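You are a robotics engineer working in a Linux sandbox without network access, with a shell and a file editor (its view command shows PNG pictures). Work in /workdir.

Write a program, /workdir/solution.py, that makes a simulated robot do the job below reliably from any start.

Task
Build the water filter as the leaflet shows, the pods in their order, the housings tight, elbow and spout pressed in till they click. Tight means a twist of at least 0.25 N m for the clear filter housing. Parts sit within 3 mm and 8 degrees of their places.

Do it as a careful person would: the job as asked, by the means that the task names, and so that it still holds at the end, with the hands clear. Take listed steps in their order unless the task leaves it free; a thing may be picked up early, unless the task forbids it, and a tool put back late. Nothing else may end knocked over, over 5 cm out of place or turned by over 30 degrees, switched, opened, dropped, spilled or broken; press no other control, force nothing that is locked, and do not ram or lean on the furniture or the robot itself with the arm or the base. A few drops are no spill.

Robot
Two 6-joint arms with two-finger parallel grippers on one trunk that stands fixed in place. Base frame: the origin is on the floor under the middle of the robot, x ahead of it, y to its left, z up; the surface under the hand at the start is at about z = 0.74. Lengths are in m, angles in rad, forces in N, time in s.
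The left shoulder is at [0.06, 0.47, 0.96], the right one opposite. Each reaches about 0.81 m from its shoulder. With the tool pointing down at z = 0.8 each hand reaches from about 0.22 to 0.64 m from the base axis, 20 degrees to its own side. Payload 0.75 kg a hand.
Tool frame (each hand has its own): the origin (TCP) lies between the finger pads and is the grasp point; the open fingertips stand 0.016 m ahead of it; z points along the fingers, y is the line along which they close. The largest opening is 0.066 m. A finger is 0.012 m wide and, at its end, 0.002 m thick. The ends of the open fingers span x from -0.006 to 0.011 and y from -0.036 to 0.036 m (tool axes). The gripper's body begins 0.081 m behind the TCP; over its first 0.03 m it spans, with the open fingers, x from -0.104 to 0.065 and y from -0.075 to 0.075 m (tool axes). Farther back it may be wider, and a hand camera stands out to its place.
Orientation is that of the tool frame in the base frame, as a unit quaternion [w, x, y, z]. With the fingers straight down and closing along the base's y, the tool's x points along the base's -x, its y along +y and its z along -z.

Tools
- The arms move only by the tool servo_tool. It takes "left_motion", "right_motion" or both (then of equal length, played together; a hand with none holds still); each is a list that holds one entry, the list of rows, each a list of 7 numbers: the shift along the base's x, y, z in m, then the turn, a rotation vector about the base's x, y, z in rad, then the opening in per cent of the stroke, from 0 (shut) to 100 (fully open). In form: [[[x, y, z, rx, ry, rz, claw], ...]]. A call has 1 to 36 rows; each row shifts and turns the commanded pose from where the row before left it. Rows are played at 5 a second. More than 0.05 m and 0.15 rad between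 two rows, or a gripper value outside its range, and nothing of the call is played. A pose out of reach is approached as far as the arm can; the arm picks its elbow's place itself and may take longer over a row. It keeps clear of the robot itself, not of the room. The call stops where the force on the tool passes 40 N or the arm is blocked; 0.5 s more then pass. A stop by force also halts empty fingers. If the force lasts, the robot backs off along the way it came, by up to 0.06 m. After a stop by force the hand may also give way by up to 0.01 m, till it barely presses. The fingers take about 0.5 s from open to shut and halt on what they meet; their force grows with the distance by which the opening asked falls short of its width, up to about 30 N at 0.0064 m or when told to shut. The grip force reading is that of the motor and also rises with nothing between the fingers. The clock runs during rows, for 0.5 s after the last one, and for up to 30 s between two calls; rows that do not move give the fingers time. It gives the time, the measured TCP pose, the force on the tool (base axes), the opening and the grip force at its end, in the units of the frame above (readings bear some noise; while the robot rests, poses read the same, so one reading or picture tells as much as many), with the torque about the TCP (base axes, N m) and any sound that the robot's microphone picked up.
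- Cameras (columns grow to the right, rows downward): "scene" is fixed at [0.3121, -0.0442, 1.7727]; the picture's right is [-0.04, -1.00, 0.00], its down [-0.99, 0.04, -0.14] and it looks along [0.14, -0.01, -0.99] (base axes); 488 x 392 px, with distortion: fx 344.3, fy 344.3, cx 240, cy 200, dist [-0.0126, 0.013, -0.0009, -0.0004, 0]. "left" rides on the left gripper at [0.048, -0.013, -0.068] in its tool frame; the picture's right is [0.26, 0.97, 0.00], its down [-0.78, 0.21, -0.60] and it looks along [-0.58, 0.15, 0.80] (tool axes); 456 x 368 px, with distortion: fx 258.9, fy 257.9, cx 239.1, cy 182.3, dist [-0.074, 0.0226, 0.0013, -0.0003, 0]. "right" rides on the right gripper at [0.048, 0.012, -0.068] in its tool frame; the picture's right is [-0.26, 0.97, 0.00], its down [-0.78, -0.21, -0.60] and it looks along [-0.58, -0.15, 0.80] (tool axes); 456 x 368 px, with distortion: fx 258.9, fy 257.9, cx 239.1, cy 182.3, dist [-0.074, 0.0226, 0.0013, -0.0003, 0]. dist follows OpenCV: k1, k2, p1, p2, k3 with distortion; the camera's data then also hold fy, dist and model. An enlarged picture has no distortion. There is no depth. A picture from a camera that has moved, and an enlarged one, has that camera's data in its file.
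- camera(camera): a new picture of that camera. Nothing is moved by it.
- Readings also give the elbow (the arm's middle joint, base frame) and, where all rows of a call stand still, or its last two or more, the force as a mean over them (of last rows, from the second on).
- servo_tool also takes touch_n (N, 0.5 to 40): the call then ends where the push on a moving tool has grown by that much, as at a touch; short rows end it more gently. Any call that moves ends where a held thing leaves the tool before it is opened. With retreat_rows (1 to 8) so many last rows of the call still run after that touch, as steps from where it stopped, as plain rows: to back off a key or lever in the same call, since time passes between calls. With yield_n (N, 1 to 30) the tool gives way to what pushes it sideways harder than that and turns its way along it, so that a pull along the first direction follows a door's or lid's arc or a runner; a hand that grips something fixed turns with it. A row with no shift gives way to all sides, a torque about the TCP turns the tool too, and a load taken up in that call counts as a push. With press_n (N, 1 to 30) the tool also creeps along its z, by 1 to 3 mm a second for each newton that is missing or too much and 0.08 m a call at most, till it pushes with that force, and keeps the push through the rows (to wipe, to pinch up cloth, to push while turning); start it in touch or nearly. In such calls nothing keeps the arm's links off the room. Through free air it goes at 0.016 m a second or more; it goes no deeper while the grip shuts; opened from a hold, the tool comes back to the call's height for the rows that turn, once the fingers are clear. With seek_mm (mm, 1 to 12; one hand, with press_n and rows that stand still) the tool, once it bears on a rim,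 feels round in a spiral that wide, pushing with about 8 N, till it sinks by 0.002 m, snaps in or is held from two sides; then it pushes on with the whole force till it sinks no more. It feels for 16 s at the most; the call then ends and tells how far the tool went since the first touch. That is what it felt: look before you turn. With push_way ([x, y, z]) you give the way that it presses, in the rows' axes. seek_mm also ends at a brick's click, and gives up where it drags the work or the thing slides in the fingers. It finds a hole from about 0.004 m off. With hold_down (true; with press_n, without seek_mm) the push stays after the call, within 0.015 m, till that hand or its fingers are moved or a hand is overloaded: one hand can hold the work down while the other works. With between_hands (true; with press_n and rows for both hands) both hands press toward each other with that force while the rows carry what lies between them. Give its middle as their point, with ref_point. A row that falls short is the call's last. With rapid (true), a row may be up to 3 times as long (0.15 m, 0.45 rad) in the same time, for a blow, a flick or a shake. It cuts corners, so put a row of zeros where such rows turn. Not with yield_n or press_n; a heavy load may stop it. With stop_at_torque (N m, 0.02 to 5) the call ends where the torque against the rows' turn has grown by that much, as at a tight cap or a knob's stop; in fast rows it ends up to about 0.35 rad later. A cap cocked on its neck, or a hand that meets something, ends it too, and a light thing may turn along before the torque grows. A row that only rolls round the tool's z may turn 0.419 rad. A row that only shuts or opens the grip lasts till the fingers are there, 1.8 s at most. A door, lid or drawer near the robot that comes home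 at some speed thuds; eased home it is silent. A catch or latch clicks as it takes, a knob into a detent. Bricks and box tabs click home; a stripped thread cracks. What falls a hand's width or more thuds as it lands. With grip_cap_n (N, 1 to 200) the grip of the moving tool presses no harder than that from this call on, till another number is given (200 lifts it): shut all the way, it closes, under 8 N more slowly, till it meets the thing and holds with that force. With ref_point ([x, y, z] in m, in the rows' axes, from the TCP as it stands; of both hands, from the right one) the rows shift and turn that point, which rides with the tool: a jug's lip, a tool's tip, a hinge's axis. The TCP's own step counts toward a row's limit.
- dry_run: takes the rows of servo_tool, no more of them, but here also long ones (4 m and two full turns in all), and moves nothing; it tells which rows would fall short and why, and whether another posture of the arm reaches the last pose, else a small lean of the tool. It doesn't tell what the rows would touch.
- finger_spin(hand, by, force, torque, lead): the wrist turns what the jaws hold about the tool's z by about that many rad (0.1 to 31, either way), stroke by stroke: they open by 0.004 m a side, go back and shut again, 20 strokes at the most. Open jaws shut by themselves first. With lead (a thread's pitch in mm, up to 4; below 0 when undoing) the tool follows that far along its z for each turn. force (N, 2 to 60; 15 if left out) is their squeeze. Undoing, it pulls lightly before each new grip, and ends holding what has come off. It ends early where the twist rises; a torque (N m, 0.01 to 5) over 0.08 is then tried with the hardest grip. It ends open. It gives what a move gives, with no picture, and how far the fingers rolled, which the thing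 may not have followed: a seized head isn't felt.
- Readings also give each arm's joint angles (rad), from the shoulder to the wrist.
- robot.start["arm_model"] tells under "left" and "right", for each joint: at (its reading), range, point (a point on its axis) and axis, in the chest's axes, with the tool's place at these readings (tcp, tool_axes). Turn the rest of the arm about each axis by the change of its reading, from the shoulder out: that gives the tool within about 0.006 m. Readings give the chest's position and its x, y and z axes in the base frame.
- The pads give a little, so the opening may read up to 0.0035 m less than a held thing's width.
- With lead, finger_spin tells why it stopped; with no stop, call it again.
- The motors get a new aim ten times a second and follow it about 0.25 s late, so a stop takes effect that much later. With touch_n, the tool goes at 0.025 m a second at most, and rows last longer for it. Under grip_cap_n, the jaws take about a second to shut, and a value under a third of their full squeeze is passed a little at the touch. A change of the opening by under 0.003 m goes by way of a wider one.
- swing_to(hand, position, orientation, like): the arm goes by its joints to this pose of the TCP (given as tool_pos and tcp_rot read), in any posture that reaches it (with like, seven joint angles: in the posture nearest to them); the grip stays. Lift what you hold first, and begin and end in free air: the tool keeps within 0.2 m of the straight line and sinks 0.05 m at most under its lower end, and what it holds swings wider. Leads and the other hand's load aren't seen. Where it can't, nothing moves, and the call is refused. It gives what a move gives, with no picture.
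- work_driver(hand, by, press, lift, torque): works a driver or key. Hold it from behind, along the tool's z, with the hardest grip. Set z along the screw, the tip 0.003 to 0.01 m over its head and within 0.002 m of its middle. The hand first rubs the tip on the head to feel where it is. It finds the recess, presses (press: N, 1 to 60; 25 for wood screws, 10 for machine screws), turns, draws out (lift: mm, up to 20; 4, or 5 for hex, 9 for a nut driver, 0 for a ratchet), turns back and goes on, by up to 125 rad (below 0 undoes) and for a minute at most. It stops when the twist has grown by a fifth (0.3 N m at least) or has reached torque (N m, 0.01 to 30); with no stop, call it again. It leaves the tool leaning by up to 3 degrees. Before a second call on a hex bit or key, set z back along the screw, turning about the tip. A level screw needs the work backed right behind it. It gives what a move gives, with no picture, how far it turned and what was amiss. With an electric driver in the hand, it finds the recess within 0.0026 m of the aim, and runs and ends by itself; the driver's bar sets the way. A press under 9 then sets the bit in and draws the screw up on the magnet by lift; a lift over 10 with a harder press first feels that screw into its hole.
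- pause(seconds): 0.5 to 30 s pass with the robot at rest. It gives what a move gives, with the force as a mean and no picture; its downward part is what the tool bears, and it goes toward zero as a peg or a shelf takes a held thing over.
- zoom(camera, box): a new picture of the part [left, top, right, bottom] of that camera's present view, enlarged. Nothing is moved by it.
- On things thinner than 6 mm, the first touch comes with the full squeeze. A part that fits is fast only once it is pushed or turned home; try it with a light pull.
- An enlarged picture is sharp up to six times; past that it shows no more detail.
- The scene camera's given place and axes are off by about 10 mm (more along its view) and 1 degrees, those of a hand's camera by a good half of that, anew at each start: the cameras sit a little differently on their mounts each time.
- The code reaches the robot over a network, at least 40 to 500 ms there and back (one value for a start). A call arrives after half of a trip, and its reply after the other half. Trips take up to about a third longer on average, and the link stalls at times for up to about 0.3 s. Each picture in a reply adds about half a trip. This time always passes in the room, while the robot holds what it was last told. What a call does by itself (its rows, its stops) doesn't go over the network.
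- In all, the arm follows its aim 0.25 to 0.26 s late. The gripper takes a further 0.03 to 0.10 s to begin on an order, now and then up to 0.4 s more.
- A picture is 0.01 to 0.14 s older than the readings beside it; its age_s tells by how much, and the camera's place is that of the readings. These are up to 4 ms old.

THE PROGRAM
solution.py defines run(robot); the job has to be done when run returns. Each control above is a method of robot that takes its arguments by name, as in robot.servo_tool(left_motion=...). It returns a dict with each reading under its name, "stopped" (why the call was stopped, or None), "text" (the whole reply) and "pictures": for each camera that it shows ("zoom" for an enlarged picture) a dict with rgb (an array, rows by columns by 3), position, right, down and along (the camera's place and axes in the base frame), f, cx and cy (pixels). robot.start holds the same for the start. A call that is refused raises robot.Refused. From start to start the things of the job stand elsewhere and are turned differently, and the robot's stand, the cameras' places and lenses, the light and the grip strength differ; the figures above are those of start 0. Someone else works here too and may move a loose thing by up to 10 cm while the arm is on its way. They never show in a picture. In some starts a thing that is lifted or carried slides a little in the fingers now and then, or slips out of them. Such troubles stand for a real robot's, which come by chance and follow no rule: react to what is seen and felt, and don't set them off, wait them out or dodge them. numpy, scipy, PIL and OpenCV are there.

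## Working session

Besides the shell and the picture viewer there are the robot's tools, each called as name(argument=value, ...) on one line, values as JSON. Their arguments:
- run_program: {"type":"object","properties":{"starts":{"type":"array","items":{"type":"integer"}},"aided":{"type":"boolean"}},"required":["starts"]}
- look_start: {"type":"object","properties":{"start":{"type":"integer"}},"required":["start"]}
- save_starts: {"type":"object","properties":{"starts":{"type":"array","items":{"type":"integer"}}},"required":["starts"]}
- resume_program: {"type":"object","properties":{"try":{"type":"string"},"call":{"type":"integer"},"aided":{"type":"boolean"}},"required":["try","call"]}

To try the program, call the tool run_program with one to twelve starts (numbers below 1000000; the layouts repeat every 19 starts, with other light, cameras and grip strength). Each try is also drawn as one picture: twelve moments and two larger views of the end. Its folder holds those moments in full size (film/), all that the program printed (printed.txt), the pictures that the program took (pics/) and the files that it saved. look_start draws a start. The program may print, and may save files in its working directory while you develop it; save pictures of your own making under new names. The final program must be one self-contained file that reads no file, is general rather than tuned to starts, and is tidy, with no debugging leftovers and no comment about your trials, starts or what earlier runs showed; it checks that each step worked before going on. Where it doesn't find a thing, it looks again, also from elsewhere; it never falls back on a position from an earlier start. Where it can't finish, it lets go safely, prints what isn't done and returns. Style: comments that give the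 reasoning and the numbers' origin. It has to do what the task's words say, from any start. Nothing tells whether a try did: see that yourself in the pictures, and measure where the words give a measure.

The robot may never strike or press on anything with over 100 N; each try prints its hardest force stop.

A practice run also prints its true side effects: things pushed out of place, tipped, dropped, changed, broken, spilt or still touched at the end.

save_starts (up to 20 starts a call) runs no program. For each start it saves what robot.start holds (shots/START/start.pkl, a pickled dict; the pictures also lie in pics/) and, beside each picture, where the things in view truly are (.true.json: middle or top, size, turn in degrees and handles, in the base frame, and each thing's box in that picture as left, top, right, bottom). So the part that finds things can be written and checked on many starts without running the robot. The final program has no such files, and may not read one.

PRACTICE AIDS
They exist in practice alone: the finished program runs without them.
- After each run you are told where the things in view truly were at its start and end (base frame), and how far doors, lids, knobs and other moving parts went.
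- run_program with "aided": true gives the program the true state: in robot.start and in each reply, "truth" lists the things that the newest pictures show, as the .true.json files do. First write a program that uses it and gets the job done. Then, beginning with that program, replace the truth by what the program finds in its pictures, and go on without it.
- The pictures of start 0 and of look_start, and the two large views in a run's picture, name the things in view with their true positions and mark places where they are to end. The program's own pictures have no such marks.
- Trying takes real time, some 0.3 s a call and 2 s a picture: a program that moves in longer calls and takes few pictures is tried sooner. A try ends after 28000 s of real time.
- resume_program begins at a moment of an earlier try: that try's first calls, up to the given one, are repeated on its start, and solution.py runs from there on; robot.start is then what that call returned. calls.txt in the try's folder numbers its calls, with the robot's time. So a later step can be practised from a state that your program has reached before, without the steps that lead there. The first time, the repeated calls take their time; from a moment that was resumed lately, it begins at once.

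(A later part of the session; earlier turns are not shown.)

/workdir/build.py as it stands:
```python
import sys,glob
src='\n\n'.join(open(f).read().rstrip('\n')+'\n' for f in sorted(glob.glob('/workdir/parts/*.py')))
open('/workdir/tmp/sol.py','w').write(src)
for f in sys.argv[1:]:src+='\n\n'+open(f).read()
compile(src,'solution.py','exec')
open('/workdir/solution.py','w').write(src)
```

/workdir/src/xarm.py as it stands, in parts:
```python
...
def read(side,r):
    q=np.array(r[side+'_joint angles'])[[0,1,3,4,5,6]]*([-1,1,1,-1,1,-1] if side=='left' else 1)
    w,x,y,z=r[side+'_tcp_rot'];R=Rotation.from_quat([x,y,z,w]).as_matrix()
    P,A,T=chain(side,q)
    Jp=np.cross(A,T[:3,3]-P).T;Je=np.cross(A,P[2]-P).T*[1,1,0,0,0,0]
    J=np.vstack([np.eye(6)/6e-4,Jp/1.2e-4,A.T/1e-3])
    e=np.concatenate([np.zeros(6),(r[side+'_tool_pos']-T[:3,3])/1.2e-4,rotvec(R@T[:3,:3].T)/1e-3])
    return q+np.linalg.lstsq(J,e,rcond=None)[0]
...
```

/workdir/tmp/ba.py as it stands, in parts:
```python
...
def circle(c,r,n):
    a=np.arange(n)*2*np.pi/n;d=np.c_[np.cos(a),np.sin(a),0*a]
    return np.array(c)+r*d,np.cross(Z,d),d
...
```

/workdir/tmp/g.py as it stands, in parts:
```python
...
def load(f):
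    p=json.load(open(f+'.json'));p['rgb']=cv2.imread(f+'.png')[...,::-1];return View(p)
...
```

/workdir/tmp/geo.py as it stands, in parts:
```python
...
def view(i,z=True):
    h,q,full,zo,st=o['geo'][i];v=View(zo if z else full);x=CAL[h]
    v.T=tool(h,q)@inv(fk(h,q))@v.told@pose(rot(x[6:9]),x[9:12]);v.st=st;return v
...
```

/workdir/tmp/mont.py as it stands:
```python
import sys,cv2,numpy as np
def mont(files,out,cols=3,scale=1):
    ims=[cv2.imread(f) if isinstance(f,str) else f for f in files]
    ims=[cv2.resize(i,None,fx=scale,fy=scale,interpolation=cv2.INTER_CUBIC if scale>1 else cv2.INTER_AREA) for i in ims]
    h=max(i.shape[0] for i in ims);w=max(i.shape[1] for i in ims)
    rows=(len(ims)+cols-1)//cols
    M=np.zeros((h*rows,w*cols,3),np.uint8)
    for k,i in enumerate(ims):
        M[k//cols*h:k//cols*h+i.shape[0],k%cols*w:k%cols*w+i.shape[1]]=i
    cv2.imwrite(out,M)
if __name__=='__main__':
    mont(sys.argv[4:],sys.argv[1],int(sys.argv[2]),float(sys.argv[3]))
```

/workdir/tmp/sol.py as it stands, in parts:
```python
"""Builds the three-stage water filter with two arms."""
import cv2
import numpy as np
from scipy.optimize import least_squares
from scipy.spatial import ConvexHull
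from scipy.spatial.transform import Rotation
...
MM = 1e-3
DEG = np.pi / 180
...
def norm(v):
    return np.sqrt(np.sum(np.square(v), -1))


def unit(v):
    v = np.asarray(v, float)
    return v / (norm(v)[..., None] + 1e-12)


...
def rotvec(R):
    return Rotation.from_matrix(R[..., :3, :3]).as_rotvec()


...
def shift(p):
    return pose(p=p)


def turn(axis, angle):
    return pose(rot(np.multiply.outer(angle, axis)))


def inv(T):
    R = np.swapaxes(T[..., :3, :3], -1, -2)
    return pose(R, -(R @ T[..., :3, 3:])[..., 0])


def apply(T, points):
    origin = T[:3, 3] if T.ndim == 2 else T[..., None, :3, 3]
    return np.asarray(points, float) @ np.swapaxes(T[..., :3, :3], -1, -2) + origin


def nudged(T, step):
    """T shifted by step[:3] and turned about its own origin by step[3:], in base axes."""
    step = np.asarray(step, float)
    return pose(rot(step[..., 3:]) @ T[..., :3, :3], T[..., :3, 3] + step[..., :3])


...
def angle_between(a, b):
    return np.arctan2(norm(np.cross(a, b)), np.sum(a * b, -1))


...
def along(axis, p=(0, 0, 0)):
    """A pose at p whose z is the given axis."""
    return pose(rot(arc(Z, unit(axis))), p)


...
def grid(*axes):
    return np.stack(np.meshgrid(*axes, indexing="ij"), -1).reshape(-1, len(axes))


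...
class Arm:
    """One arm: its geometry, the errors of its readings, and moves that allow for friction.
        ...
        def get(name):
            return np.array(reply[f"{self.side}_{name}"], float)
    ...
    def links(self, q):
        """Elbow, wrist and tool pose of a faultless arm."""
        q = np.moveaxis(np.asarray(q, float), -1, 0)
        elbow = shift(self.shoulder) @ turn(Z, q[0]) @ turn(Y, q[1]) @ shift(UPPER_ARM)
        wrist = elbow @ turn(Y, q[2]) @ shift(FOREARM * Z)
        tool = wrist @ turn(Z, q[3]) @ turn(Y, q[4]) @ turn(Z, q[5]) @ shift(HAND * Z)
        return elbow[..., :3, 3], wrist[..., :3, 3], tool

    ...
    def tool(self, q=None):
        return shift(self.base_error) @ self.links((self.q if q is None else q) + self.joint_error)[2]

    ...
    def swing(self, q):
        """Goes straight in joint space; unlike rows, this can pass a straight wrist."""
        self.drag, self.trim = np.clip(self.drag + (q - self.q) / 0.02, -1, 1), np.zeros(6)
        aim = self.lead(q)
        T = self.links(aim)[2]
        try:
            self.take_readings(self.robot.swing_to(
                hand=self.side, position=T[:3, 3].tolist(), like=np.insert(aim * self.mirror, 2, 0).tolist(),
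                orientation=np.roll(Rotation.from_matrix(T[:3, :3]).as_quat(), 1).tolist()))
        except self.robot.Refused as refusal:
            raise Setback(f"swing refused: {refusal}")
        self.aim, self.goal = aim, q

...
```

View /workdir/tmp/a.png

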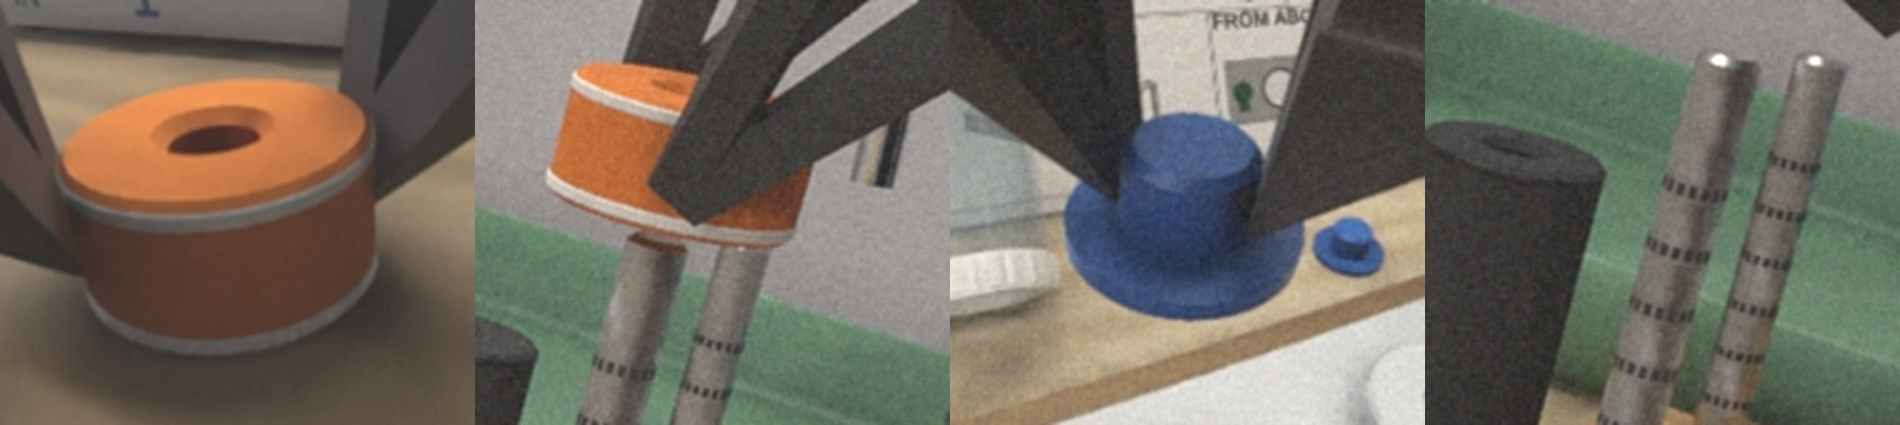

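```bash
cd /workdir && cat > parts/20_shapes.py <<'E'
# ---------------------------------------------------------------- shapes
# One description of each thing serves to recognise it, to tell what it hides
# from a camera and to keep the arms off it. Sizes are given in millimetres.

class Solid:
    """A convex block from its corners (x, y, z), or a body turned about z from a convex section (r, z).

    shows names the edges that pictures have of it: "all", "outline", "sides" or None.
    """

    def __init__(self, corners, colour=None, at=np.eye(4), shows="all", opaque=True):
        hull = ConvexHull(np.array(corners, float) * MM)
        self.hull, self.corners = hull, hull.points[hull.vertices]
        self.faces = np.unique(hull.equations.round(7), axis=0)
        self.turned = self.corners.shape[1] == 2
        self.colour, self.at, self.back, self.shows, self.opaque = colour, at, inv(at), shows, opaque
        self.creases = self.rims() if self.turned else self.ridges()

    def distance(self, points):
        """Negative inside; outside it errs only on the short side."""
        p = apply(self.back, points)
        if self.turned:
            p = np.stack([np.hypot(p[:, 0], p[:, 1]), p[:, 2]], -1)
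        planes = (self.faces[:, :-1] @ p.T + self.faces[:, -1:]).max(0)
        box = norm(p - np.clip(p, self.hull.min_bound, self.hull.max_bound))
        return np.where(planes > 0, np.maximum(planes, box), planes)

    def rims(self):
        """Samples of the edges: place, direction and the normals of the two faces that meet there."""
        sides = unit(np.roll(self.corners, -1, 0) - self.corners)
        found = []
        for (r, z), before, after in zip(self.corners, np.roll(sides, 1, 0), sides):
            if r > 0:
                out = spokes(r, 1.2 * MM)
                found.append(np.stack([r * out + z * Z, np.cross(Z, out),
                                       before[1] * out - before[0] * Z, after[1] * out - after[0] * Z], 1))
        return np.concatenate(found)

    def ridges(self):
        hull, found = self.hull, []
        for i, neighbours in enumerate(hull.neighbors):
            for j in neighbours[neighbours > i]:
                normals = hull.equations[[i, j], :3]
                if normals[0] @ normals[1] < 0.99:
                    a, b = hull.points[np.intersect1d(hull.simplices[i], hull.simplices[j])]
                    found.append(np.stack(np.broadcast_arrays(dotted(a, b, 2 * MM), unit(b - a), *normals), 1))
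        return np.concatenate(found)

    def edges(self, eye):
        """Place, direction and outward side of the edges that face an eye."""
        eye = apply(self.back, eye)
        place, way, first, second = np.moveaxis(self.creases, 1, 0)
        a, b = (np.sum((eye - place) * normal, 1) > 0 for normal in (first, second))
        keep = {"all": a | b, "outline": a ^ b}.get(self.shows, np.zeros_like(a))
        found = [np.stack([place, way, first + second], 1)[keep]]
        r = self.hull.max_bound[0]
        heights = self.corners[self.corners[:, 0] == r, 1]
        if self.turned and self.shows and len(heights) == 2 and norm(eye[:2]) > r:
            for angle in np.arctan2(eye[1], eye[0]) + np.array([1, -1]) * np.arccos(r / norm(eye[:2])):
                out = np.cos(angle) * X + np.sin(angle) * Y
                line = dotted(*(r * out + np.outer(heights, Z)), 1.2 * MM)
                found.append(np.stack(np.broadcast_arrays(line, Z, out), 1))
        found = np.concatenate(found) @ self.at[:3, :3].T
        found[:, 0] += self.at[:3, 3]
        return found

    def surface(self, spacing):
        if self.turned:
            section = np.concatenate([dotted(a, b, spacing)[1:]
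                                      for a, b in zip(self.corners, np.roll(self.corners, 1, 0))])
            return apply(self.at, np.concatenate([r * spokes(r, spacing) + z * Z for r, z in section if r >= 0]))
        corners = apply(self.at, self.corners)
        points = np.concatenate([corners] + [dotted(a, b, spacing)[1:-1] for a, b in combinations(corners, 2)])
        return points[self.distance(points) > -0.1 * MM]


def spokes(r, spacing):
    angles = np.linspace(0, 2 * np.pi, 4 * max(2, int(1.6 * r / spacing)), endpoint=False)
    return np.outer(np.cos(angles), X) + np.outer(np.sin(angles), Y)


def dotted(a, b, spacing):
    return np.linspace(a, b, int(norm(b - a) / spacing) + 2)


def block(x, y, z, colour=None, **options):
    return Solid(grid(x, y, z), colour, **options)


def drum(r, low, high, colour=None, bevel=0, bore=0, mouth=0, **options):
    """A cylinder with bevelled rims and, if asked, a bore with a chamfered mouth."""
    inner = bore or bevel - r
    return Solid([corner for z, way in ((low, 1), (high, -1)) for corner in
                  ((r - bevel, z), (r, z + way * bevel), (inner + mouth, z), (inner, z + way * mouth))],
                 colour, **options)


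def rod(a, b, r, colour=None, shows="sides"):
    a, b = np.array(a, float), np.array(b, float)
    return drum(r, 0, norm(b - a), colour, at=along(b - a, a * MM), shows=shows)


class Shape:
    def __init__(self, name, solids, spacing=8 * MM):
        self.name, self.solids = name, solids
        points = np.concatenate([solid.surface(spacing) for solid in solids])
        self.surface = points[np.unique((points / (0.4 * spacing)).round(), axis=0, return_index=True)[1]]
        self.low, self.high = points.min(0), points.max(0)
        self.box, self.middle = grid(*zip(self.low, self.high)), (self.low + self.high) / 2

    def edges(self, eye):
        found = [solid.edges(eye) for solid in self.solids]
        colours = [list(COLOURS).index(solid.colour) for solid in self.solids]
        return np.concatenate(found), np.repeat(colours, [len(edges) for edges in found])


class Thing:
    """A shape at a pose."""

    def __init__(self, shape, T):
        self.shape, self.T = shape, T

    @property
    def middle(self):
        return apply(self.T, self.shape.middle)

    def near(self, points, reach, opaque=False):
        """Which of the points may lie within reach of it, and their distances."""
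        box = apply(self.T, self.shape.box)
        low, high = box.min(0) - reach, box.max(0) + reach
        index = np.flatnonzero((points[:, 1] > low[1]) & (points[:, 1] < high[1]) & (points[:, 2] < high[2]))
        for axis in (0, 2):
            values = points[index, axis]
            index = index[(values > low[axis]) & (values < high[axis])]
        if not len(index):
            return index, np.zeros(0)
        local = apply(inv(self.T), points[index])
        return index, np.min([solid.distance(local) for solid in self.shape.solids if solid.opaque or not opaque], 0)
E
cat > parts/25_kit.py <<'E'
# ---------------------------------------------------------------- the kit
# Sizes and colours of the kit, as measured in enlarged pictures. A colour is its hue
# and the tolerance on it in degrees, then the ranges of its saturation and of its
# brightness, with the base plate taken as white.
COLOURS = {
    None: (0, 999, -1, 2, -1, 9),
    "red": (8, 11, 0.38, 2, 0.12, 9),
    "orange": (23, 8, 0.56, 2, 0.2, 9),
    "yellow": (48, 9, 0.5, 2, 0.2, 9),
    "green": (125, 30, 0.22, 2, 0.08, 9),
    "blue": (220, 18, 0.28, 2, 0.1, 9),
    "purple": (272, 22, 0.24, 2, 0.1, 9),
    "white": (0, 999, -1, 0.19, 0.33, 9),
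    "black": (0, 999, -1, 0.3, -1, 0.4),
    "wood": (31, 14, 0.25, 0.7, 0.15, 9),
}
# Heights. The plate fixes the frame that all is measured in, so only their differences count.
TABLE_TOP, BOARD_TOP, PLATE_TOP = 0.74, 0.752, 0.7817
STATIONS, PORTS = (90, 0, -90), (152.3, -152.3)   # along the plate, from IN to OUT
BOSS, TUBE_LENGTH = 14, 103

PLATE = Shape("base plate", [
    block((-45.4, 45.4), (-175.5, 175.5), (-29.7, 0), "white"),
    *(Solid([(23.5, 0), (23.5, 12), (21.5, BOSS), (7, BOSS), (5.5, 12.5), (5.5, 0)], "white", shift(y * MM * Y))
      for y in STATIONS),
    *(drum(15, 0, 0.1, colour, bore=8.6, at=shift(y * MM * Y), shows="outline")
      for y, colour in zip(PORTS, ("green", "black")))])
BOARD = Shape("board", [block((-165, 165), (-335, 335), (-12, 0), "wood")], 0.05)
RING = Shape("ring", [Solid([(26 + 2 * np.cos(a), 2 + 2 * np.sin(a)) for a in np.arange(16) * np.pi / 8], "red", shows="outline")])
TUBE = Shape("tube", [drum(5, 0, TUBE_LENGTH, bevel=1)])
CARTRIDGES = [Shape(f"{colour} cartridge", [drum(19.5, 0, 80, colour, 1, 5.5, 2)]) for colour in ("white", "black")]
PODS = [Shape(f"{colour} pod", [drum(19.5, 0, 20, colour, 1, 5.5, 2), drum(19.6, 1, 3), drum(19.6, 17, 19)])
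        for colour in ("orange", "green", "yellow", "purple")]
CAP = Shape("cap", [drum(18, 0, 3, "blue"), drum(10, 0, 16, "blue", 1)])
HOUSING = Shape("housing", [drum(29, 0, 14.5, "white", bore=24), drum(27, 14.5, 113, opaque=False, shows="outline")])
ELBOW = Shape("elbow", [drum(6, 0, 18, "green"), drum(10, 18, 43, "green"), rod((0, 0, 33), (-27.5, 0, 33), 8, "green", "all")])
BEND = [(0, 0, 42), *((30 * np.cos(a) - 30, 0, 114 + 30 * np.sin(a)) for a in np.linspace(0, np.pi, 9)), (-60, 0, 108)]
SPOUT = Shape("spout", [drum(6, 0, 18), drum(10, 18, 42), *(rod(a, b, 4.5) for a, b in zip(BEND, BEND[1:]))])
RACK = Shape("rack", [block((-76, 76), (-17, 17), (0, 24), "wood")])
BAR = Shape("bar", [block((-36, 36), (-10, 10), (0, 8), "wood")])
LEAFLET = Shape("leaflet", [block((0, 300), (-220, 220), (-1, 0), "white", at=turn(Y, -65 * DEG), shows="outline")], 0.05)

# The gripper in the tool's frame; a finger's inner face lies at y = 0.
FINGERS = [Shape("finger", [Solid([(x, side * y, z) for z, xs, thick in (
    (16, (-2.5, 8.5), 2), (0, (-9, 14), 10), (-20, (-17, 20), 20), (-50, (-29, 29), 26), (-73, (-22, 22), 26))
    for x in xs for y in (0, thick)])], 10 * MM) for side in (1, -1)]
PALM = Shape("palm", [
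    block((-20, 20), (-75, 75), (-100, -73)),       # rail
    block((20, 66), (-24, 24), (-100, -71)),        # camera
    block((-42, 30), (-35, 35), (-200, -85)),       # motor and wrist
    block((-118, -40), (-30, 30), (-140, -92))],    # bracket
    18 * MM)
E
cat > parts/30_vision.py <<'E'
# ---------------------------------------------------------------- pictures
# A picture is boiled down to its edge points, each with its direction and the colour
# on its inner side. Things are found by laying their edges onto those.
BINS = 16        # directions that the coarse search tells apart
SKEW = 7.0       # pixels that one radian between two edges' directions is worth


def sample(image, places):
    """The image at places (column, row) between its pixels."""
    padded = np.resize(places.astype(np.float32), (len(places) // 512 + 1, 512, 2))
    values = cv2.remap(image, padded, None, cv2.INTER_LINEAR, borderMode=cv2.BORDER_REPLICATE)
    return values.reshape((-1,) + image.shape[2:])[:len(places)]


def edge_points(picture):
    """Sight line (at depth 1), normal, strength and the colours behind each edge point."""
    rgb = cv2.GaussianBlur(np.asarray(picture["rgb"], np.float32), (0, 0), 0.8)
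    dx, dy = (cv2.Scharr(np.sqrt(rgb + 10), -1, *order) for order in ((1, 0), (0, 1)))
    a, b = (dx * dx - dy * dy).sum(2), 2 * (dx * dy).sum(2)
    slope = np.sqrt(np.hypot(a, b))
    grain = 2.5 * np.quantile(slope[::3, ::3], 0.4) + 0.6
    rows, columns = np.nonzero(slope[3:-3, 3:-3] > 0.7 * grain) + np.array([[3], [3]])
    angle = 0.5 * np.arctan2(*(cv2.GaussianBlur(m, (0, 0), 0.8)[rows, columns] for m in (b, a)))
    place, normal = np.stack([columns, rows], 1), np.stack([np.cos(angle), np.sin(angle)], 1)
    before, here, after = sample(slope, place - normal), slope[rows, columns], sample(slope, place + normal)
    peak = (here > before) & (here >= after)
    normal, here = normal[peak], here[peak]
    place = place[peak] + normal * (0.5 * (before - after)[peak] / ((before + after)[peak] - 2 * here))[:, None]
    place, normal = np.vstack([place, place]), np.vstack([normal, -normal])
    lens = np.array([[picture["f"], 0, picture["cx"] - 0.5],
                     [0, picture.get("fy", picture["f"]), picture["cy"] - 0.5], [0, 0, 1]])
    height, width = slope.shape
    border = [(3, height / 2), (width - 4, height / 2), (width / 2, 3), (width / 2, height - 4)]
    sight = cv2.undistortPoints(np.vstack([place, border])[:, None], lens,
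                                np.array(picture.get("dist", np.zeros(5)), float))[:, 0]
    strength = np.tile(1 / (1 + (grain / here) ** 3), 2)
    return sight[:-4], normal, strength, sample(rgb, place - 2 * normal), sight[-4:]


def whitest(pictures):
    """The colour that a camera gives to white: that of the plate and the leaflet."""
    rgb = np.concatenate([np.reshape(p["rgb"], (-1, 3))[::7] for p in pictures]).astype(float)
    level = rgb.min(1)
    return rgb[(level >= np.quantile(level, 0.95)) & (level <= np.quantile(level, 0.99))].mean(0)


def told_pose(picture):
    U, _, Vt = np.linalg.svd(np.array([picture[axis] for axis in ("right", "down", "along")], float).T)
    return pose(U @ Vt, picture["position"])


def direction_bin(normal):
    return np.rint(np.arctan2(normal[..., 1], normal[..., 0]) * (BINS / 2 / np.pi)).astype(np.int32) % BINS


class View:
    """The edges in one or more pictures taken from the pose T, and the things that may block the sight."""

    def __init__(self, pictures, T, white, blockers):
        self.pictures, self.T, self.blockers, self.f = pictures, T, blockers, pictures[0]["f"]
        sight, self.normal, self.strength, rgb, border = map(np.concatenate, zip(*map(edge_points, pictures)))
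        self.place, self.low, self.high = self.f * sight, self.f * border.min(0), self.f * border.max(0)
        self.hsv = cv2.cvtColor((rgb / white).astype(np.float32)[None], cv2.COLOR_RGB2HSV)[0].T
        self.tinted, self.response = cache(self.tinted), cache(self.response)

    def tinted(self, colour):
        """The edge points that bound that colour: a search tree over place and direction, and their weights."""
        hue, tolerance, *ranges = list(COLOURS.values())[colour]
        weight = self.strength * np.clip(1.8 - np.abs((self.hsv[0] - hue + 180) % 360 - 180) / tolerance, 0, 1)
        for value, low, high in zip(self.hsv[1:], ranges[::2], ranges[1::2]):
            weight = weight * np.clip(0.5 + np.minimum(value - low, high - value) / 0.14, 0, 1)
        keep = weight > 0.2
        points = np.vstack([np.hstack([self.place, SKEW * self.normal])[keep], [0, 0, SKEW, 0]])
        return cKDTree(points, balanced_tree=False), np.append(weight[keep], 0)

    def response(self, colour, cell):
        """By direction, row and column of cells that many pixels wide: is such an edge about?"""
        tree, weight = self.tinted(colour)
        size = ((self.high - self.low) / cell).astype(int) + 1
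        column, row = np.clip((tree.data[:, :2] - self.low) / cell, 0, size - 1).astype(int).T
        table = np.zeros((BINS, size[1], size[0]), np.uint8)
        order = np.argsort(weight)
        table[direction_bin(tree.data[order, 2:]), row[order], column[order]] = 127 * weight[order]
        table = np.maximum(table, np.maximum(np.roll(table, 1, 0), np.roll(table, -1, 0)) // 4 * 3)
        cross = cv2.getStructuringElement(cv2.MORPH_CROSS, (3, 3))
        table = np.stack([plane // 2 + cv2.dilate(plane, cross) // 2 + cv2.dilate(plane, None) for plane in table])
        table[:, [0, -1]] = table[:, :, [0, -1]] = 0
        return table

    def hidden(self, points, things, own=None):
        """Walks from each point toward the camera and tells whether it runs into something."""
        steps = 0.012 * (1.07 ** np.arange(1, 30) - 1)
        steps = np.r_[steps, np.arange(0.08, min(0.65, norm(self.T[:3, 3] - points).max(initial=0)), 0.008)]
        sight = self.T[:3, 3] - points
        walked = np.minimum(steps, norm(sight)[:, None] - 0.02)
        walk = (points[:, None] + walked[..., None] * unit(sight)[:, None]).reshape(-1, 3)
        # What a thing rests on or sits against must not hide the edge where they meet.
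        leeway = np.minimum(0.15 * walked.ravel() - 3 * MM, 1.0 * MM)
        blocked = np.zeros(len(walk), bool)
        for thing in things:
            index, distance = thing.near(walk, MM, opaque=True)
            blocked[index] |= distance < (-0.15 * MM if thing is own else leeway[index])
        return blocked.reshape(walked.shape).any(1)


class Outline:
    """Evenly spread samples of the edges that a view should show of a thing."""

    def __init__(self, thing, view, others=(), most=260):
        self.thing, self.view = thing, view
        self.edges, self.colours = thing.shape.edges(apply(inv(thing.T), view.T[:3, 3]))
        place, normal, depth = self.project()
        inside = np.flatnonzero(np.all((place > view.low) & (place < view.high), 1) & (depth > 0.03))
        for cell in 3 * 1.3 ** np.arange(14):
            key = np.c_[place // cell, direction_bin(normal) // 4, self.colours] @ [1e7, 1e3, 1e2, 1]
            keep = inside[np.unique(key[inside], return_index=True)[1]]
            if len(keep) <= most:
                break
        blockers = {thing, *others, *view.blockers}
        keep = keep[~view.hidden(apply(thing.T, self.edges[keep, 0]), blockers, thing)]
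        self.edges, self.colours = self.edges[keep], self.colours[keep]

    def project(self, M=None):
        """Pixel, outward normal and depth of each sample, for poses M in the camera's frame."""
        M = (inv(self.view.T) @ self.thing.T if M is None else M).astype(np.float32)
        p, way, out = (np.moveaxis(M[..., :3, :3] @ part.T.astype(np.float32), -2, 0)
                       for part in np.moveaxis(self.edges, 1, 0))
        p = p + np.moveaxis(M[..., :3, 3:], -2, 0)
        depth = np.maximum(p[2], 0.01)
        sight = p[:2] / depth
        way, out = way[:2] - sight * way[2], out[:2] - sight * out[2]
        scale = np.sign(way[1] * out[0] - way[0] * out[1]) / (np.hypot(*way) + 1e-9)
        return np.moveaxis(self.view.f * sight, 0, -1), np.stack([way[1] * scale, -way[0] * scale], -1), depth

    def coarse(self, M, cell):
        """For each pose in the camera's frame, about how many samples lie near a fitting edge."""
        place, normal, _ = self.project(M)
        total = np.zeros(len(M))
        for colour in set(self.colours):
            table, own = self.view.response(colour, cell), self.colours == colour
            column, row = (np.clip((place[:, own, k] - self.view.low[k]) / cell, 0, table.shape[2 - k] - 1)
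                           .astype(np.int32) for k in (0, 1))
            total += table[direction_bin(normal[:, own]), row, column].sum(1) / 254
        return total

    def match(self, slack=1.0):
        """Each sample's weight as a match, its distance from that edge, and how that grows with a push."""
        place, normal, depth = self.project()
        # The shapes are good to about 0.4 mm, the edge points to about a pixel.
        tolerance = np.hypot(1.3, 0.4 * MM * self.view.f / depth)
        weight, miss = np.zeros((2, len(place)))
        for colour in set(self.colours):
            (tree, weights), own = self.view.tinted(colour), self.colours == colour
            index = tree.query(np.c_[place[own], SKEW * normal[own]])[1]
            gap, skew = place[own] - tree.data[index, :2], normal[own] - tree.data[index, 2:] / SKEW
            miss[own] = np.sum(gap * normal[own], 1)
            apart = np.hypot(miss[own], 0.4 * norm(gap)) / (slack * tolerance[own])
            weight[own] = weights[index] * np.exp(-0.5 * (apart ** 2 + (norm(skew) / 0.4) ** 2))
        slope = np.c_[self.view.f * normal, -np.sum(normal * place, 1)] / depth[:, None] @ self.view.T[:3, :3].T
        return weight, miss / tolerance, slope / tolerance[:, None]


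class Freedom:
    """How far a thing or a view may be from where it is taken to be.

    The spreads (m, rad) hold along the axes of frame, and the turns are about its origin.
    """

    def __init__(self, subject, shifts, turns, frame=None):
        self.subject, self.start = subject, subject.T
        self.frame = shift(subject.T[:3, 3]) if frame is None else frame
        self.spread = np.r_[np.broadcast_to(shifts, 3), np.broadcast_to(turns, 3)]
        self.used = np.zeros(6)     # in units of the spreads
        self.knowledge = np.eye(6)  # inverse covariance of that

    def pose(self, used):
        return self.frame @ nudged(np.eye(4), used * self.spread) @ inv(self.frame) @ self.start

    def use(self, used):
        self.used, self.subject.T = used, self.pose(used)

    def effect(self, outline, slope):
        """How the misses of an outline change with each of the six."""
        sign = (self.subject is outline.thing) - (self.subject is outline.view)
        pivot = apply(self.frame, self.used[:3] * self.spread[:3])
        lever = apply(outline.thing.T, outline.edges[:, 0]) - pivot
        R = self.frame[:3, :3]
        return sign * np.c_[slope @ R, np.cross(lever, slope) @ R] * self.spread

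    def roam(self, outlines, trials=700):
        """Tries poses all over the spread, then ever closer round the best of them."""
        outlines = [o for o in outlines if self.subject in (o.thing, o.view) and len(o.edges)]
        if not outlines:
            return

        def seen_at(outline, used):
            T = self.pose(used)
            return inv(outline.view.T) @ T if self.subject is outline.thing else inv(T) @ outline.thing.T
        blur = [norm(np.median(norm(o.project(seen_at(o, self.used + np.eye(6)))[0] - o.project()[0]), 1))
                for o in outlines]
        dice, best, width = np.random.default_rng(0), self.used[None], 1.2
        while width * max(blur) > 2.5:
            tried = best[np.arange(trials) % len(best)] + width * dice.normal(size=(trials, 6)) * (self.spread > 0)
            tried = np.vstack([best, tried])
            score = sum(o.coarse(seen_at(o, tried), 2 ** round(np.log2(max(2, pixels * width / 5))))
                        for o, pixels in zip(outlines, blur))
            score = score / sum(len(o.edges) for o in outlines) - 0.004 * np.sum(tried ** 2, 1)
            best, width = tried[np.argsort(-score)[:12]], 0.45 * width
        self.use(best[0])


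def fit(freedoms, things, views, others=(), roam=True):
    """Moves what is free till the things' edges lie on those in the views.

    Gives, for each thing, the share of its edges that were found.
    """
    def outlines(most):
        return [Outline(thing, view, [*things, *others], most) for thing in things for view in views]
    if roam:
        rough = outlines(130)
        for freedom in freedoms:
            freedom.roam(rough)
    fine = outlines(300)
    for slack in (2.5, 2, 1.5, 1.2, 1, 1) if freedoms else ():
        used = np.concatenate([freedom.used for freedom in freedoms])
        knowledge, pull = np.eye(len(used)), used.copy()
        for outline in fine:
            weight, miss, slope = outline.match(slack)
            J = np.hstack([freedom.effect(outline, slope) for freedom in freedoms])
            knowledge += J.T * weight @ J
            pull += J.T @ (weight * miss)
        for k, (freedom, new) in enumerate(zip(freedoms, (used - np.linalg.solve(knowledge, pull)).reshape(-1, 6))):
            freedom.use(new)
            freedom.knowledge = knowledge[6 * k:6 * k + 6, 6 * k:6 * k + 6]
    found = {thing: np.concatenate([o.match()[0] for o in fine if o.thing is thing]) for thing in things}
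    return [found[thing].sum() / (len(found[thing]) + 6) for thing in things]
E
python - <<'E'
import re
p='/workdir/parts/10_maths.py';s=open(p).read()
s=s.replace('import cv2\n','from functools import cache\nfrom itertools import combinations\n\nimport cv2\n').replace('import ConvexHull','import ConvexHull, cKDTree')
open(p,'w').write(s)
E
cat > exp/draw.py <<'E'
def draw(view, things, others=(), scale=1.0, about=None, size=None, text=''):
    lo,hi=view.low,view.high
    if about is not None:
        c=apply(inv(view.T),about);u=c[:2]/c[2]*view.f;w=view.f*size/2/c[2];lo,hi=u-w,u+w;scale=scale/(2*w)
    W,H=((hi-lo)*scale+.01).astype(int);g=(np.stack(np.meshgrid(np.arange(W),np.arange(H)),-1)/scale+lo)/view.f
    im=np.zeros((H,W,3),np.uint8)
    for p in view.pictures:
        k1,k2,p1,p2,_=p.get('dist',np.zeros(5));x,y=g[...,0],g[...,1];r=x*x+y*y;k=1+k1*r+k2*r*r
        m=np.stack([(x*k+2*p1*x*y+p2*(r+2*x*x))*p['f']+p['cx']-.5,(y*k+p1*(r+2*y*y)+2*p2*x*y)*p.get('fy',p['f'])+p['cy']-.5],-1).astype(np.float32)
        cv2.remap(np.ascontiguousarray(np.asarray(p['rgb'],np.uint8)[...,::-1]),m,None,cv2.INTER_LINEAR,im,cv2.BORDER_TRANSPARENT)
    im=np.clip(im*(235/max(np.quantile(im[::4,::4],.98),80)),0,255).astype(np.uint8)
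    for t in things:
        o=Outline(t,view,[*things,*others],300)
        if not len(o.edges):continue
        for u,w in zip((o.project()[0]-lo)*scale,o.match()[0]):
            cv2.circle(im,(int(u[0]*8),int(u[1]*8)),7,(0,255,0) if w>.5 else (0,255,255) if w>.25 else (255,0,255),-1,cv2.LINE_AA,3)
    if view.T[2,1]>0 and view.T[2,3]<1.5:im=im[::-1,::-1].copy()
    cv2.putText(im,text,(3,13),0,.45,(0,0,0),3);cv2.putText(im,text,(3,13),0,.45,(255,255,0),1)
    return im
E
cat > tmp/t1.py <<'E'
import sys,pickle,glob,time
sys.path.insert(0,'tmp')
exec(open('tmp/sol.py').read());exec(open('exp/draw.py').read())
from mont import mont
np.set_printoptions(precision=1,suppress=True,linewidth=170)
class R:start=pickle.load(open('shots/0/start.pkl','rb'))
C=pickle.load(open('tmp/c7.pkl','rb'));A={h:Arm(R,h) for h in C}
for h,a in A.items():x=C[h];a.joint_error=x[:6];a.base_error=x[12:];a.mount_error=np.r_[x[9:12],x[6:9]]
K={'ring':RING,'tube':TUBE,'orange':PODS[0],'white':CARTRIDGES[0],'cap':CAP,'housing':HOUSING}
ims=[]
for f in sys.argv[1:]:
    d,n=f.split('/');h,tag,pic,st,tr=pickle.load(open(f'runs/{d}_start0/p{int(n):03d}.pkl','rb'));a=A[h];q=st[h][0]
    T=a.tool(q)@inv(a.links(q)[2])@told_pose(pic)@nudged(np.eye(4),a.mount_error)
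    B=[]
    for k,b in A.items():
        U=b.tool(st[k][0]);B+=[Thing(F,U@shift(s*st[k][1]/2*Y)) for F,s in zip(FINGERS,(1,-1))]+([Thing(PALM,U)] if k!=h else [])
    t0=time.time();v=View([pic],T,whitest([R.start['pictures'][h]]),B);t1=time.time()
    name=tag.split()[0];hold=min(A,key=lambda k:st[k][1]);U=A[hold].tool(st[hold][0])
    L=[t for t in tr if name in t['name']] or [{'centre':U[:3,3]-.04*Z,'tilt':-1}]
    t=min(L,key=lambda t:norm(t['centre']-U[:3,3]));S=K[name]
    th=Thing(S,shift(t['centre']-S.middle+[.002,-.002,.002]));pl=Thing(PLATE,shift([.54807,-.0301,.7817]))
    s=fit([Freedom(th,.003,.04,shift(th.middle)),Freedom(pl,.002,.005)],[th,pl],[v]);t2=time.time()
    print(f,h,tag,np.round(s,2).tolist(),(th.middle-t['centre'])*1e3,'tilt %.1f'%(angle_between(th.T[:3,2],Z)/DEG),t['tilt'],(pl.T[:3,3]-[.54807,-.0301,.7817])*1e3,'%.2f %.2f'%(t1-t0,t2-t1),len(v.place))
    ims.append(draw(v,[th,pl],text=tag))
mont(ims,'tmp/a.png',4)
E
python build.py && python tmp/t1.py 009/2 009/3 009/8 009/9 009/14 009/15 017/6 017/7 017/11 017/12 010/22 010/23
```

```text
009/2 right ring hover [0.89, 0.69] [ 0.5  0.4 -0.5] tilt 0.7 1 [ 0.2  0.6 -0.3] 0.10 0.13 33532
009/3 left ring hover [0.69, 0.61] [ 0.4 -0.1 -1.1] tilt 1.0 1 [ 0.2 -0.6 -1.1] 0.03 0.09 37464
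009/8 right tube hover [0.79, 0.73] [ 0.2  0.3 -0.7] tilt 1.4 0 [-0.8  0.7  0.2] 0.03 0.11 31080
009/9 left tube hover [0.7, 0.56] [ 0.1 -1.8 -1.4] tilt 0.4 0 [ 0.4 -1.3 -1.2] 0.05 0.13 36442
009/14 right orange hover [0.67, 0.72] [-0.1  0.4 -0.7] tilt 0.2 0 [-0.8  0.8 -0.3] 0.05 0.16 32476
009/15 left orange hover [0.53, 0.52] [ 0.8 -2.9 -1.5] tilt 0.2 0 [ 0.4 -1.6 -1.3] 0.05 0.13 36022
017/6 right white hover [0.83, 0.73] [-0.7  0.3 -0.4] tilt 0.9 1 [-0.8  0.3  0.2] 0.05 0.10 31376
017/7 left white hover [0.61, 0.51] [-0.2 -2.4 -0.7] tilt 0.6 1 [-1.1 -0.9 -0.6] 0.06 0.10 36078
017/11 right cap hover [0.72, 0.62] [-0.1  0.9 -0.6] tilt 0.3 0 [-0.5  0.7  0.3] 0.04 0.09 32562
017/12 left cap hover [0.72, 0.0] [-0.3 -2.4 -0.9] tilt 0.2 0 [0. 0. 0.] 0.03 0.04 36722
010/22 right housing hover [0.0, 0.46] [ 2. -2.  2.] tilt 0.0 54 [0.2 0.  0. ] 0.05 0.09 24416
010/23 right housing down [0.0, 0.51] [ 2. -2.  2.] tilt 0.0 54 [ 1.1  2.3 -0.8] 0.07 0.09 30496
```

View /workdir/tmp/a.png

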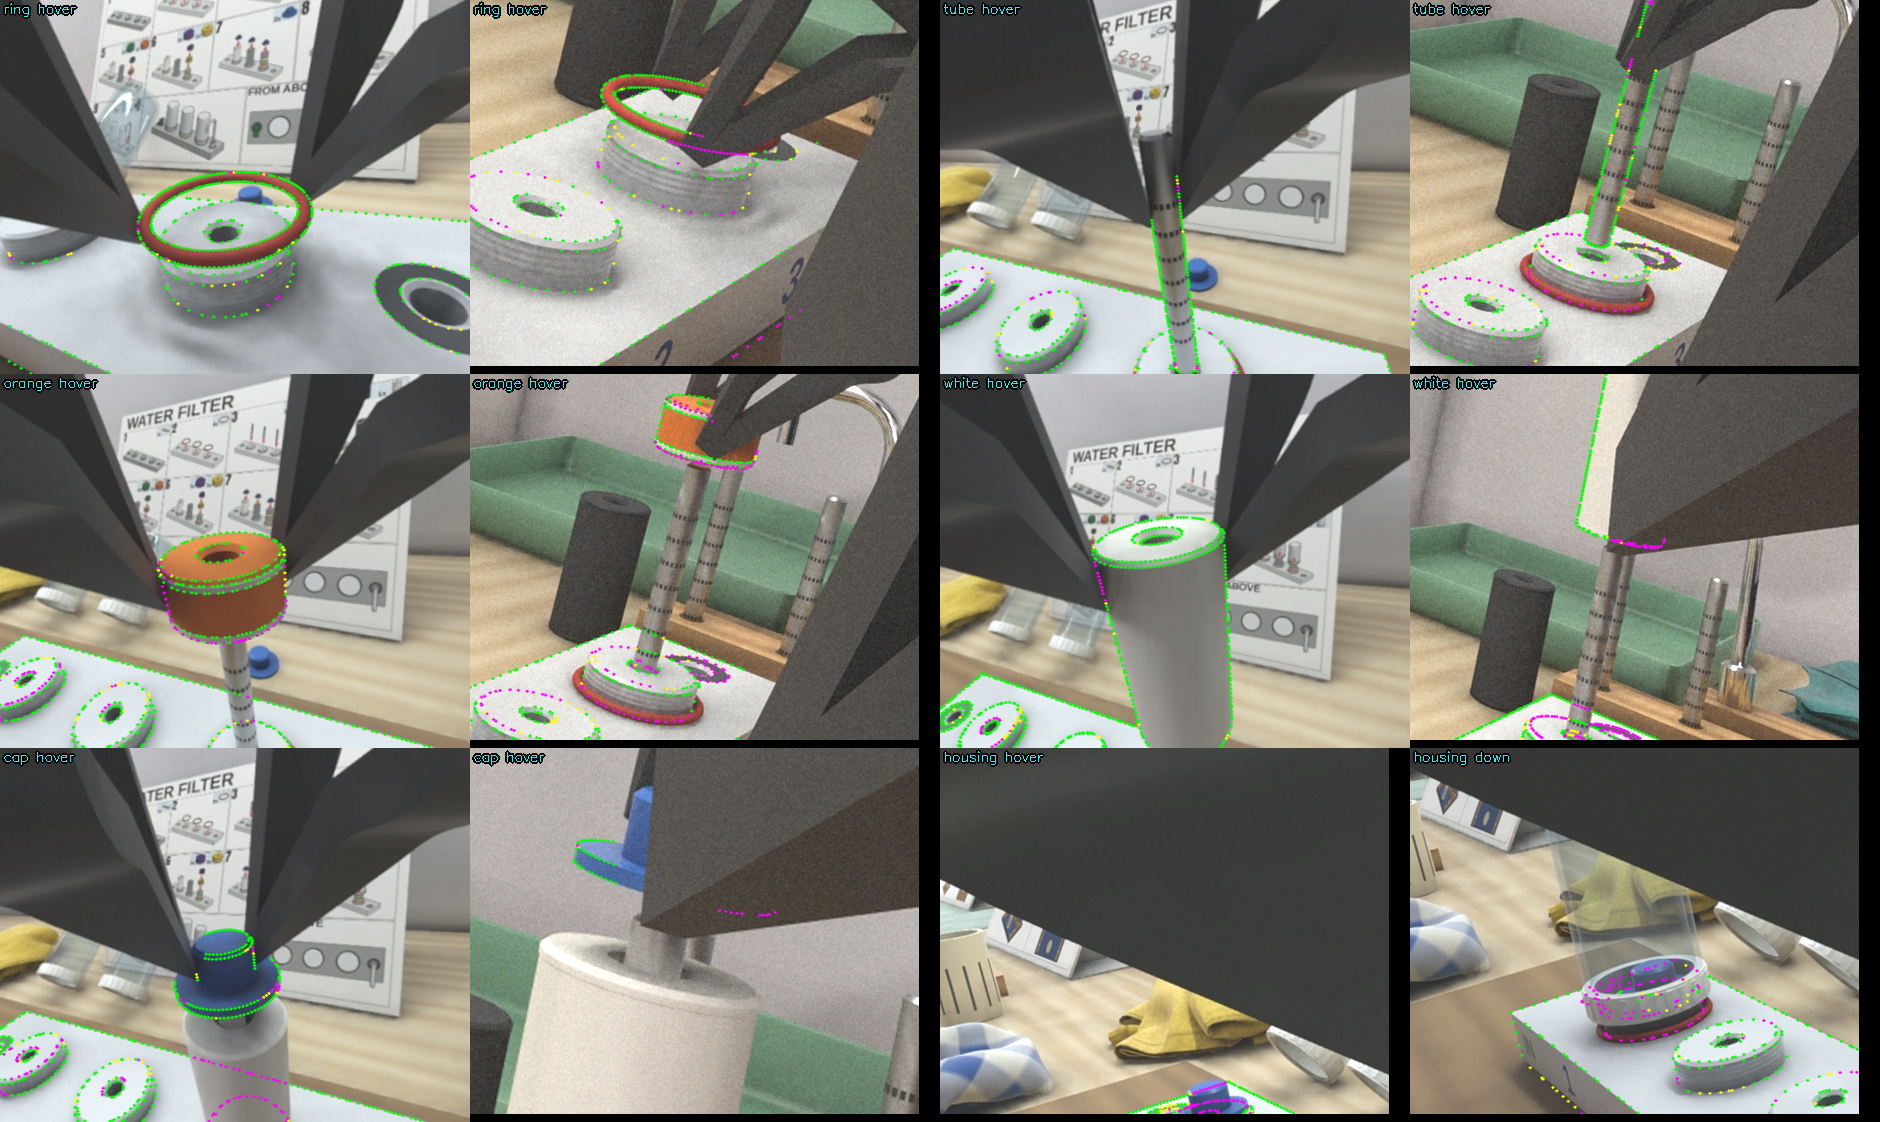

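```bash
cd /workdir && python - <<'E'
p='parts/30_vision.py';s=open(p).read()
a=s.index('    def project(self, M=None):');b=s.index('    def match(self')
s=s[:a]+'''    def pixels(self, M):
        """Columns, rows and depths of the samples, for poses M in the camera's frame."""
        points = np.c_[self.edges[:, 0], np.ones(len(self.edges))].T.astype(np.float32)
        x, y, z = (M[..., row, :].astype(np.float32) @ points for row in range(3))
        z = np.maximum(z, 0.01)
        return x / z * np.float32(self.view.f), y / z * np.float32(self.view.f), z

    def project(self):
        """Pixel, outward normal and depth of each sample."""
        M = inv(self.view.T) @ self.thing.T
        *place, depth = self.pixels(M)
        way, out = (v[:2] - v[2] * place / self.view.f for v in M[:3, :3] @ self.edges[:, 1:].transpose(1, 2, 0))
        side = np.sign(way[1] * out[0] - way[0] * out[1])
        return np.stack(place, 1), unit(np.stack([side * way[1], -side * way[0]], 1)), depth

    def coarse(self, M, cell):
        """For each of these like poses, about how many samples lie near a fitting edge."""
        columns, rows, _ = self.pixels(M)
        bins, total = direction_bin(self.project()[1]), np.zeros(len(M))
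        for colour in set(self.colours):
            table, own = self.view.response(colour, cell), self.colours == colour
            index = bins[own]
            for values, low, size in zip((rows, columns), self.view.low[::-1], table.shape[1:]):
                index = index * size + np.clip((values[:, own] - float(low)) / cell, 0, size - 1).astype(np.int32)
            total += table.take(index).sum(1) / 254
        return total

'''+s[b:]
s=s.replace('''        blur = [norm(np.median(norm(o.project(seen_at(o, self.used + np.eye(6)))[0] - o.project()[0]), 1))
                for o in outlines]''','''        moved = [np.stack(o.pixels(seen_at(o, self.used + np.eye(7, 6)))[:2], -1) for o in outlines]
        blur = [norm(np.median(norm(places[:6] - places[6]), 1)) for places in moved]''')
s=s.replace("grain = 2.5 *","grain = 3.2 *")
s=s.replace('''        blockers = {thing, *others, *view.blockers}
''','''        blockers = {thing, *others, *view.blockers} if others else {thing}
''')
open(p,'w').write(s)
p='parts/20_shapes.py';s=open(p).read()
s=s.replace('''    def distance(self, points):
        """Negative''','''    def moved(self, T):
        twin = copy(self)
        twin.at, twin.back = T @ self.at, inv(T @ self.at)
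        return twin

    def distance(self, points):
        """Negative''')
open(p,'w').write(s)
p='parts/10_maths.py';s=open(p).read()
s=s.replace('from functools','from copy import copy\nfrom functools')
open(p,'w').write(s)
E
cat > tmp/lib.py <<'E'
import sys,pickle,glob,time,os
os.chdir('/workdir');sys.path.insert(0,'tmp')
exec(compile(open('tmp/sol.py').read(),'tmp/sol.py','exec'));exec(open('exp/draw.py').read())
from mont import mont
np.set_printoptions(precision=1,suppress=True,linewidth=170)
E
cat > tmp/t2.py <<'E'
exec(open('/workdir/tmp/lib.py').read())
ims=[]
for st in(0,2,3,12):
    o=pickle.load(open(f'runs/019_start{st}/out.pkl','rb'));P=[p for p,t in o['tiles']]
    t0=time.time();v=View(P,told_pose(P[0]),whitest(P),[]);t1=time.time()
    spots=grid(np.arange(.3,.75,.008),np.arange(-.4,.3,.008),[PLATE_TOP]);best=[]
    for yaw in np.arange(-.3,.31,.05):
        ol=Outline(Thing(PLATE,shift(spots.mean(0))@turn(Z,yaw)),v,most=90);T=shift(spots)@turn(Z,yaw);s=ol.coarse(inv(v.T)@T,4)/len(ol.edges);best.append((s.max(),T[s.argmax()]))
    s,T=max(best,key=lambda b:b[0]);pl=Thing(PLATE,T);t2=time.time()
    r=fit([Freedom(pl,(.005,.005,.015),(0,0,.03))],[pl],[v]);print(st,whitest(P),s,r,pl.T[:3,3]*1e3,rotvec(pl.T)*1e3,t1-t0,t2-t1)
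    G=shift(np.round((o['C']-[.548,-.03,0])/.05)*.05*[1,1,0]+[.54807,-.0301,.7817]);v.T=G@inv(pl.T)@v.T;pl.T=G
    # board size and leaflet
    def rectify(v,org,ax,ay,xr,yr,s):
        xs=np.arange(*xr,1/s);ys=np.arange(yr[1],yr[0],-1/s);Q=org+xs[None,:,None]*1e-3*ax+ys[:,None,None]*1e-3*ay;c=apply(inv(v.T),Q.reshape(-1,3)).reshape(Q.shape);im=np.zeros(Q.shape,np.uint8)
        for p in [o['full'][0],o['leaf']]+v.pictures:cv2.remap(np.ascontiguousarray(np.asarray(p['rgb'],np.uint8)[...,::-1]),(c[...,:2]/c[...,2:]*p['f']+[p['cx']-.5,p['cy']-.5]).astype(np.float32),None,1,im,cv2.BORDER_TRANSPARENT)
        return im
    for name,mk,x0 in(('board',lambda x:Thing(Shape('',[block(x[:2],x[2:4],(-12,0),'wood')],.1),G@shift(-.0297*Z)),None),):
        pass
    im=rectify(v,G[:3,3]-.0297*Z,-Y,X,(-420,420),(-330,520),.58);ims.append(im)
    e=np.c_[v.place/v.f,np.ones(len(v.place))]@v.T[:3,:3].T;Q=(v.T[:3,3]+e*((BOARD_TOP-v.T[2,3])/e[:,2:])-G[:3,3])[v.strength>.6]*1e3
    for ax,rg,o2 in((0,(-275,-245),(-330,330)),(0,(55,85),(-330,330)),(1,(-360,-320),(-250,60)),(1,(315,350),(-250,60))):
        q=Q[(Q[:,1-ax]>o2[0])&(Q[:,1-ax]<o2[1])][:,ax];h,b=np.histogram(q,np.arange(*rg));k=np.argsort(-h)[:4];print('  ',ax,list(zip((b[k]+.5).tolist(),h[k].tolist())))
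    pickle.dump((v.T,G),open(f'tmp/sc{st}.pkl','wb'))
mont(ims,'tmp/a.png',4)
E
python build.py && python tmp/t2.py
```

```text
0 [154.1 161.  163.5] 0.6829087540528023 [np.float64(0.688188080519601)] [561.3 -37.  776.5] [0.  0.  3.7] 0.15161466598510742 0.31437182426452637
   0 [(-258.5, 1488), (-265.5, 1410), (-261.5, 242), (-262.5, 218)]
   0 [(78.5, 1466), (81.5, 158), (77.5, 88), (80.5, 76)]
   1 [(-351.5, 460), (-331.5, 388), (-349.5, 324), (-352.5, 114)]
   1 [(323.5, 18), (320.5, 16), (319.5, 16), (322.5, 16)]
2 [195.6 185.2 177.5] 0.6856450635978195 [np.float64(0.6929857891909587)] [542.5 -41.3 787.7] [ 0.   0.  -0.8] 0.12928128242492676 0.2833566665649414
   0 [(-267.5, 1002), (-259.5, 914), (-258.5, 486), (-266.5, 390)]
   0 [(77.5, 1590), (55.5, 1098), (82.5, 90), (69.5, 64)]
   1 [(-352.5, 306), (-339.5, 152), (-353.5, 90), (-338.5, 64)]
   1 [(322.5, 36), (338.5, 34), (324.5, 32), (326.5, 30)]
3 [160.9 159.4 152.2] 0.7489187091050239 [np.float64(0.6619127086789999)] [545.1 -24.  775.9] [ 0.   0.  10.1] 0.1232154369354248 0.27280640602111816
   0 [(-259.5, 800), (-266.5, 720), (-267.5, 422), (-258.5, 412)]
   0 [(55.5, 1184), (78.5, 836), (77.5, 814), (69.5, 54)]
   1 [(-351.5, 860), (-357.5, 472), (-322.5, 410), (-353.5, 346)]
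   1 [(340.5, 34), (330.5, 28), (331.5, 28), (346.5, 28)]
12 [223.1 203.5 190.8] 0.69723764037692 [np.float64(0.6841395298211032)] [556.  -97.1 751.2] [0.  0.  0.8] 0.18746495246887207 0.3591122627258301
   0 [(-261.5, 738), (-269.5, 512), (-268.5, 440), (-260.5, 364)]
   0 [(77.5, 928), (58.5, 672), (78.5, 612), (57.5, 206)]
   1 [(-353.5, 322), (-359.5, 218), (-358.5, 200), (-352.5, 198)]
   1 [(348.5, 170), (347.5, 78), (341.5, 26), (346.5, 24)]
```

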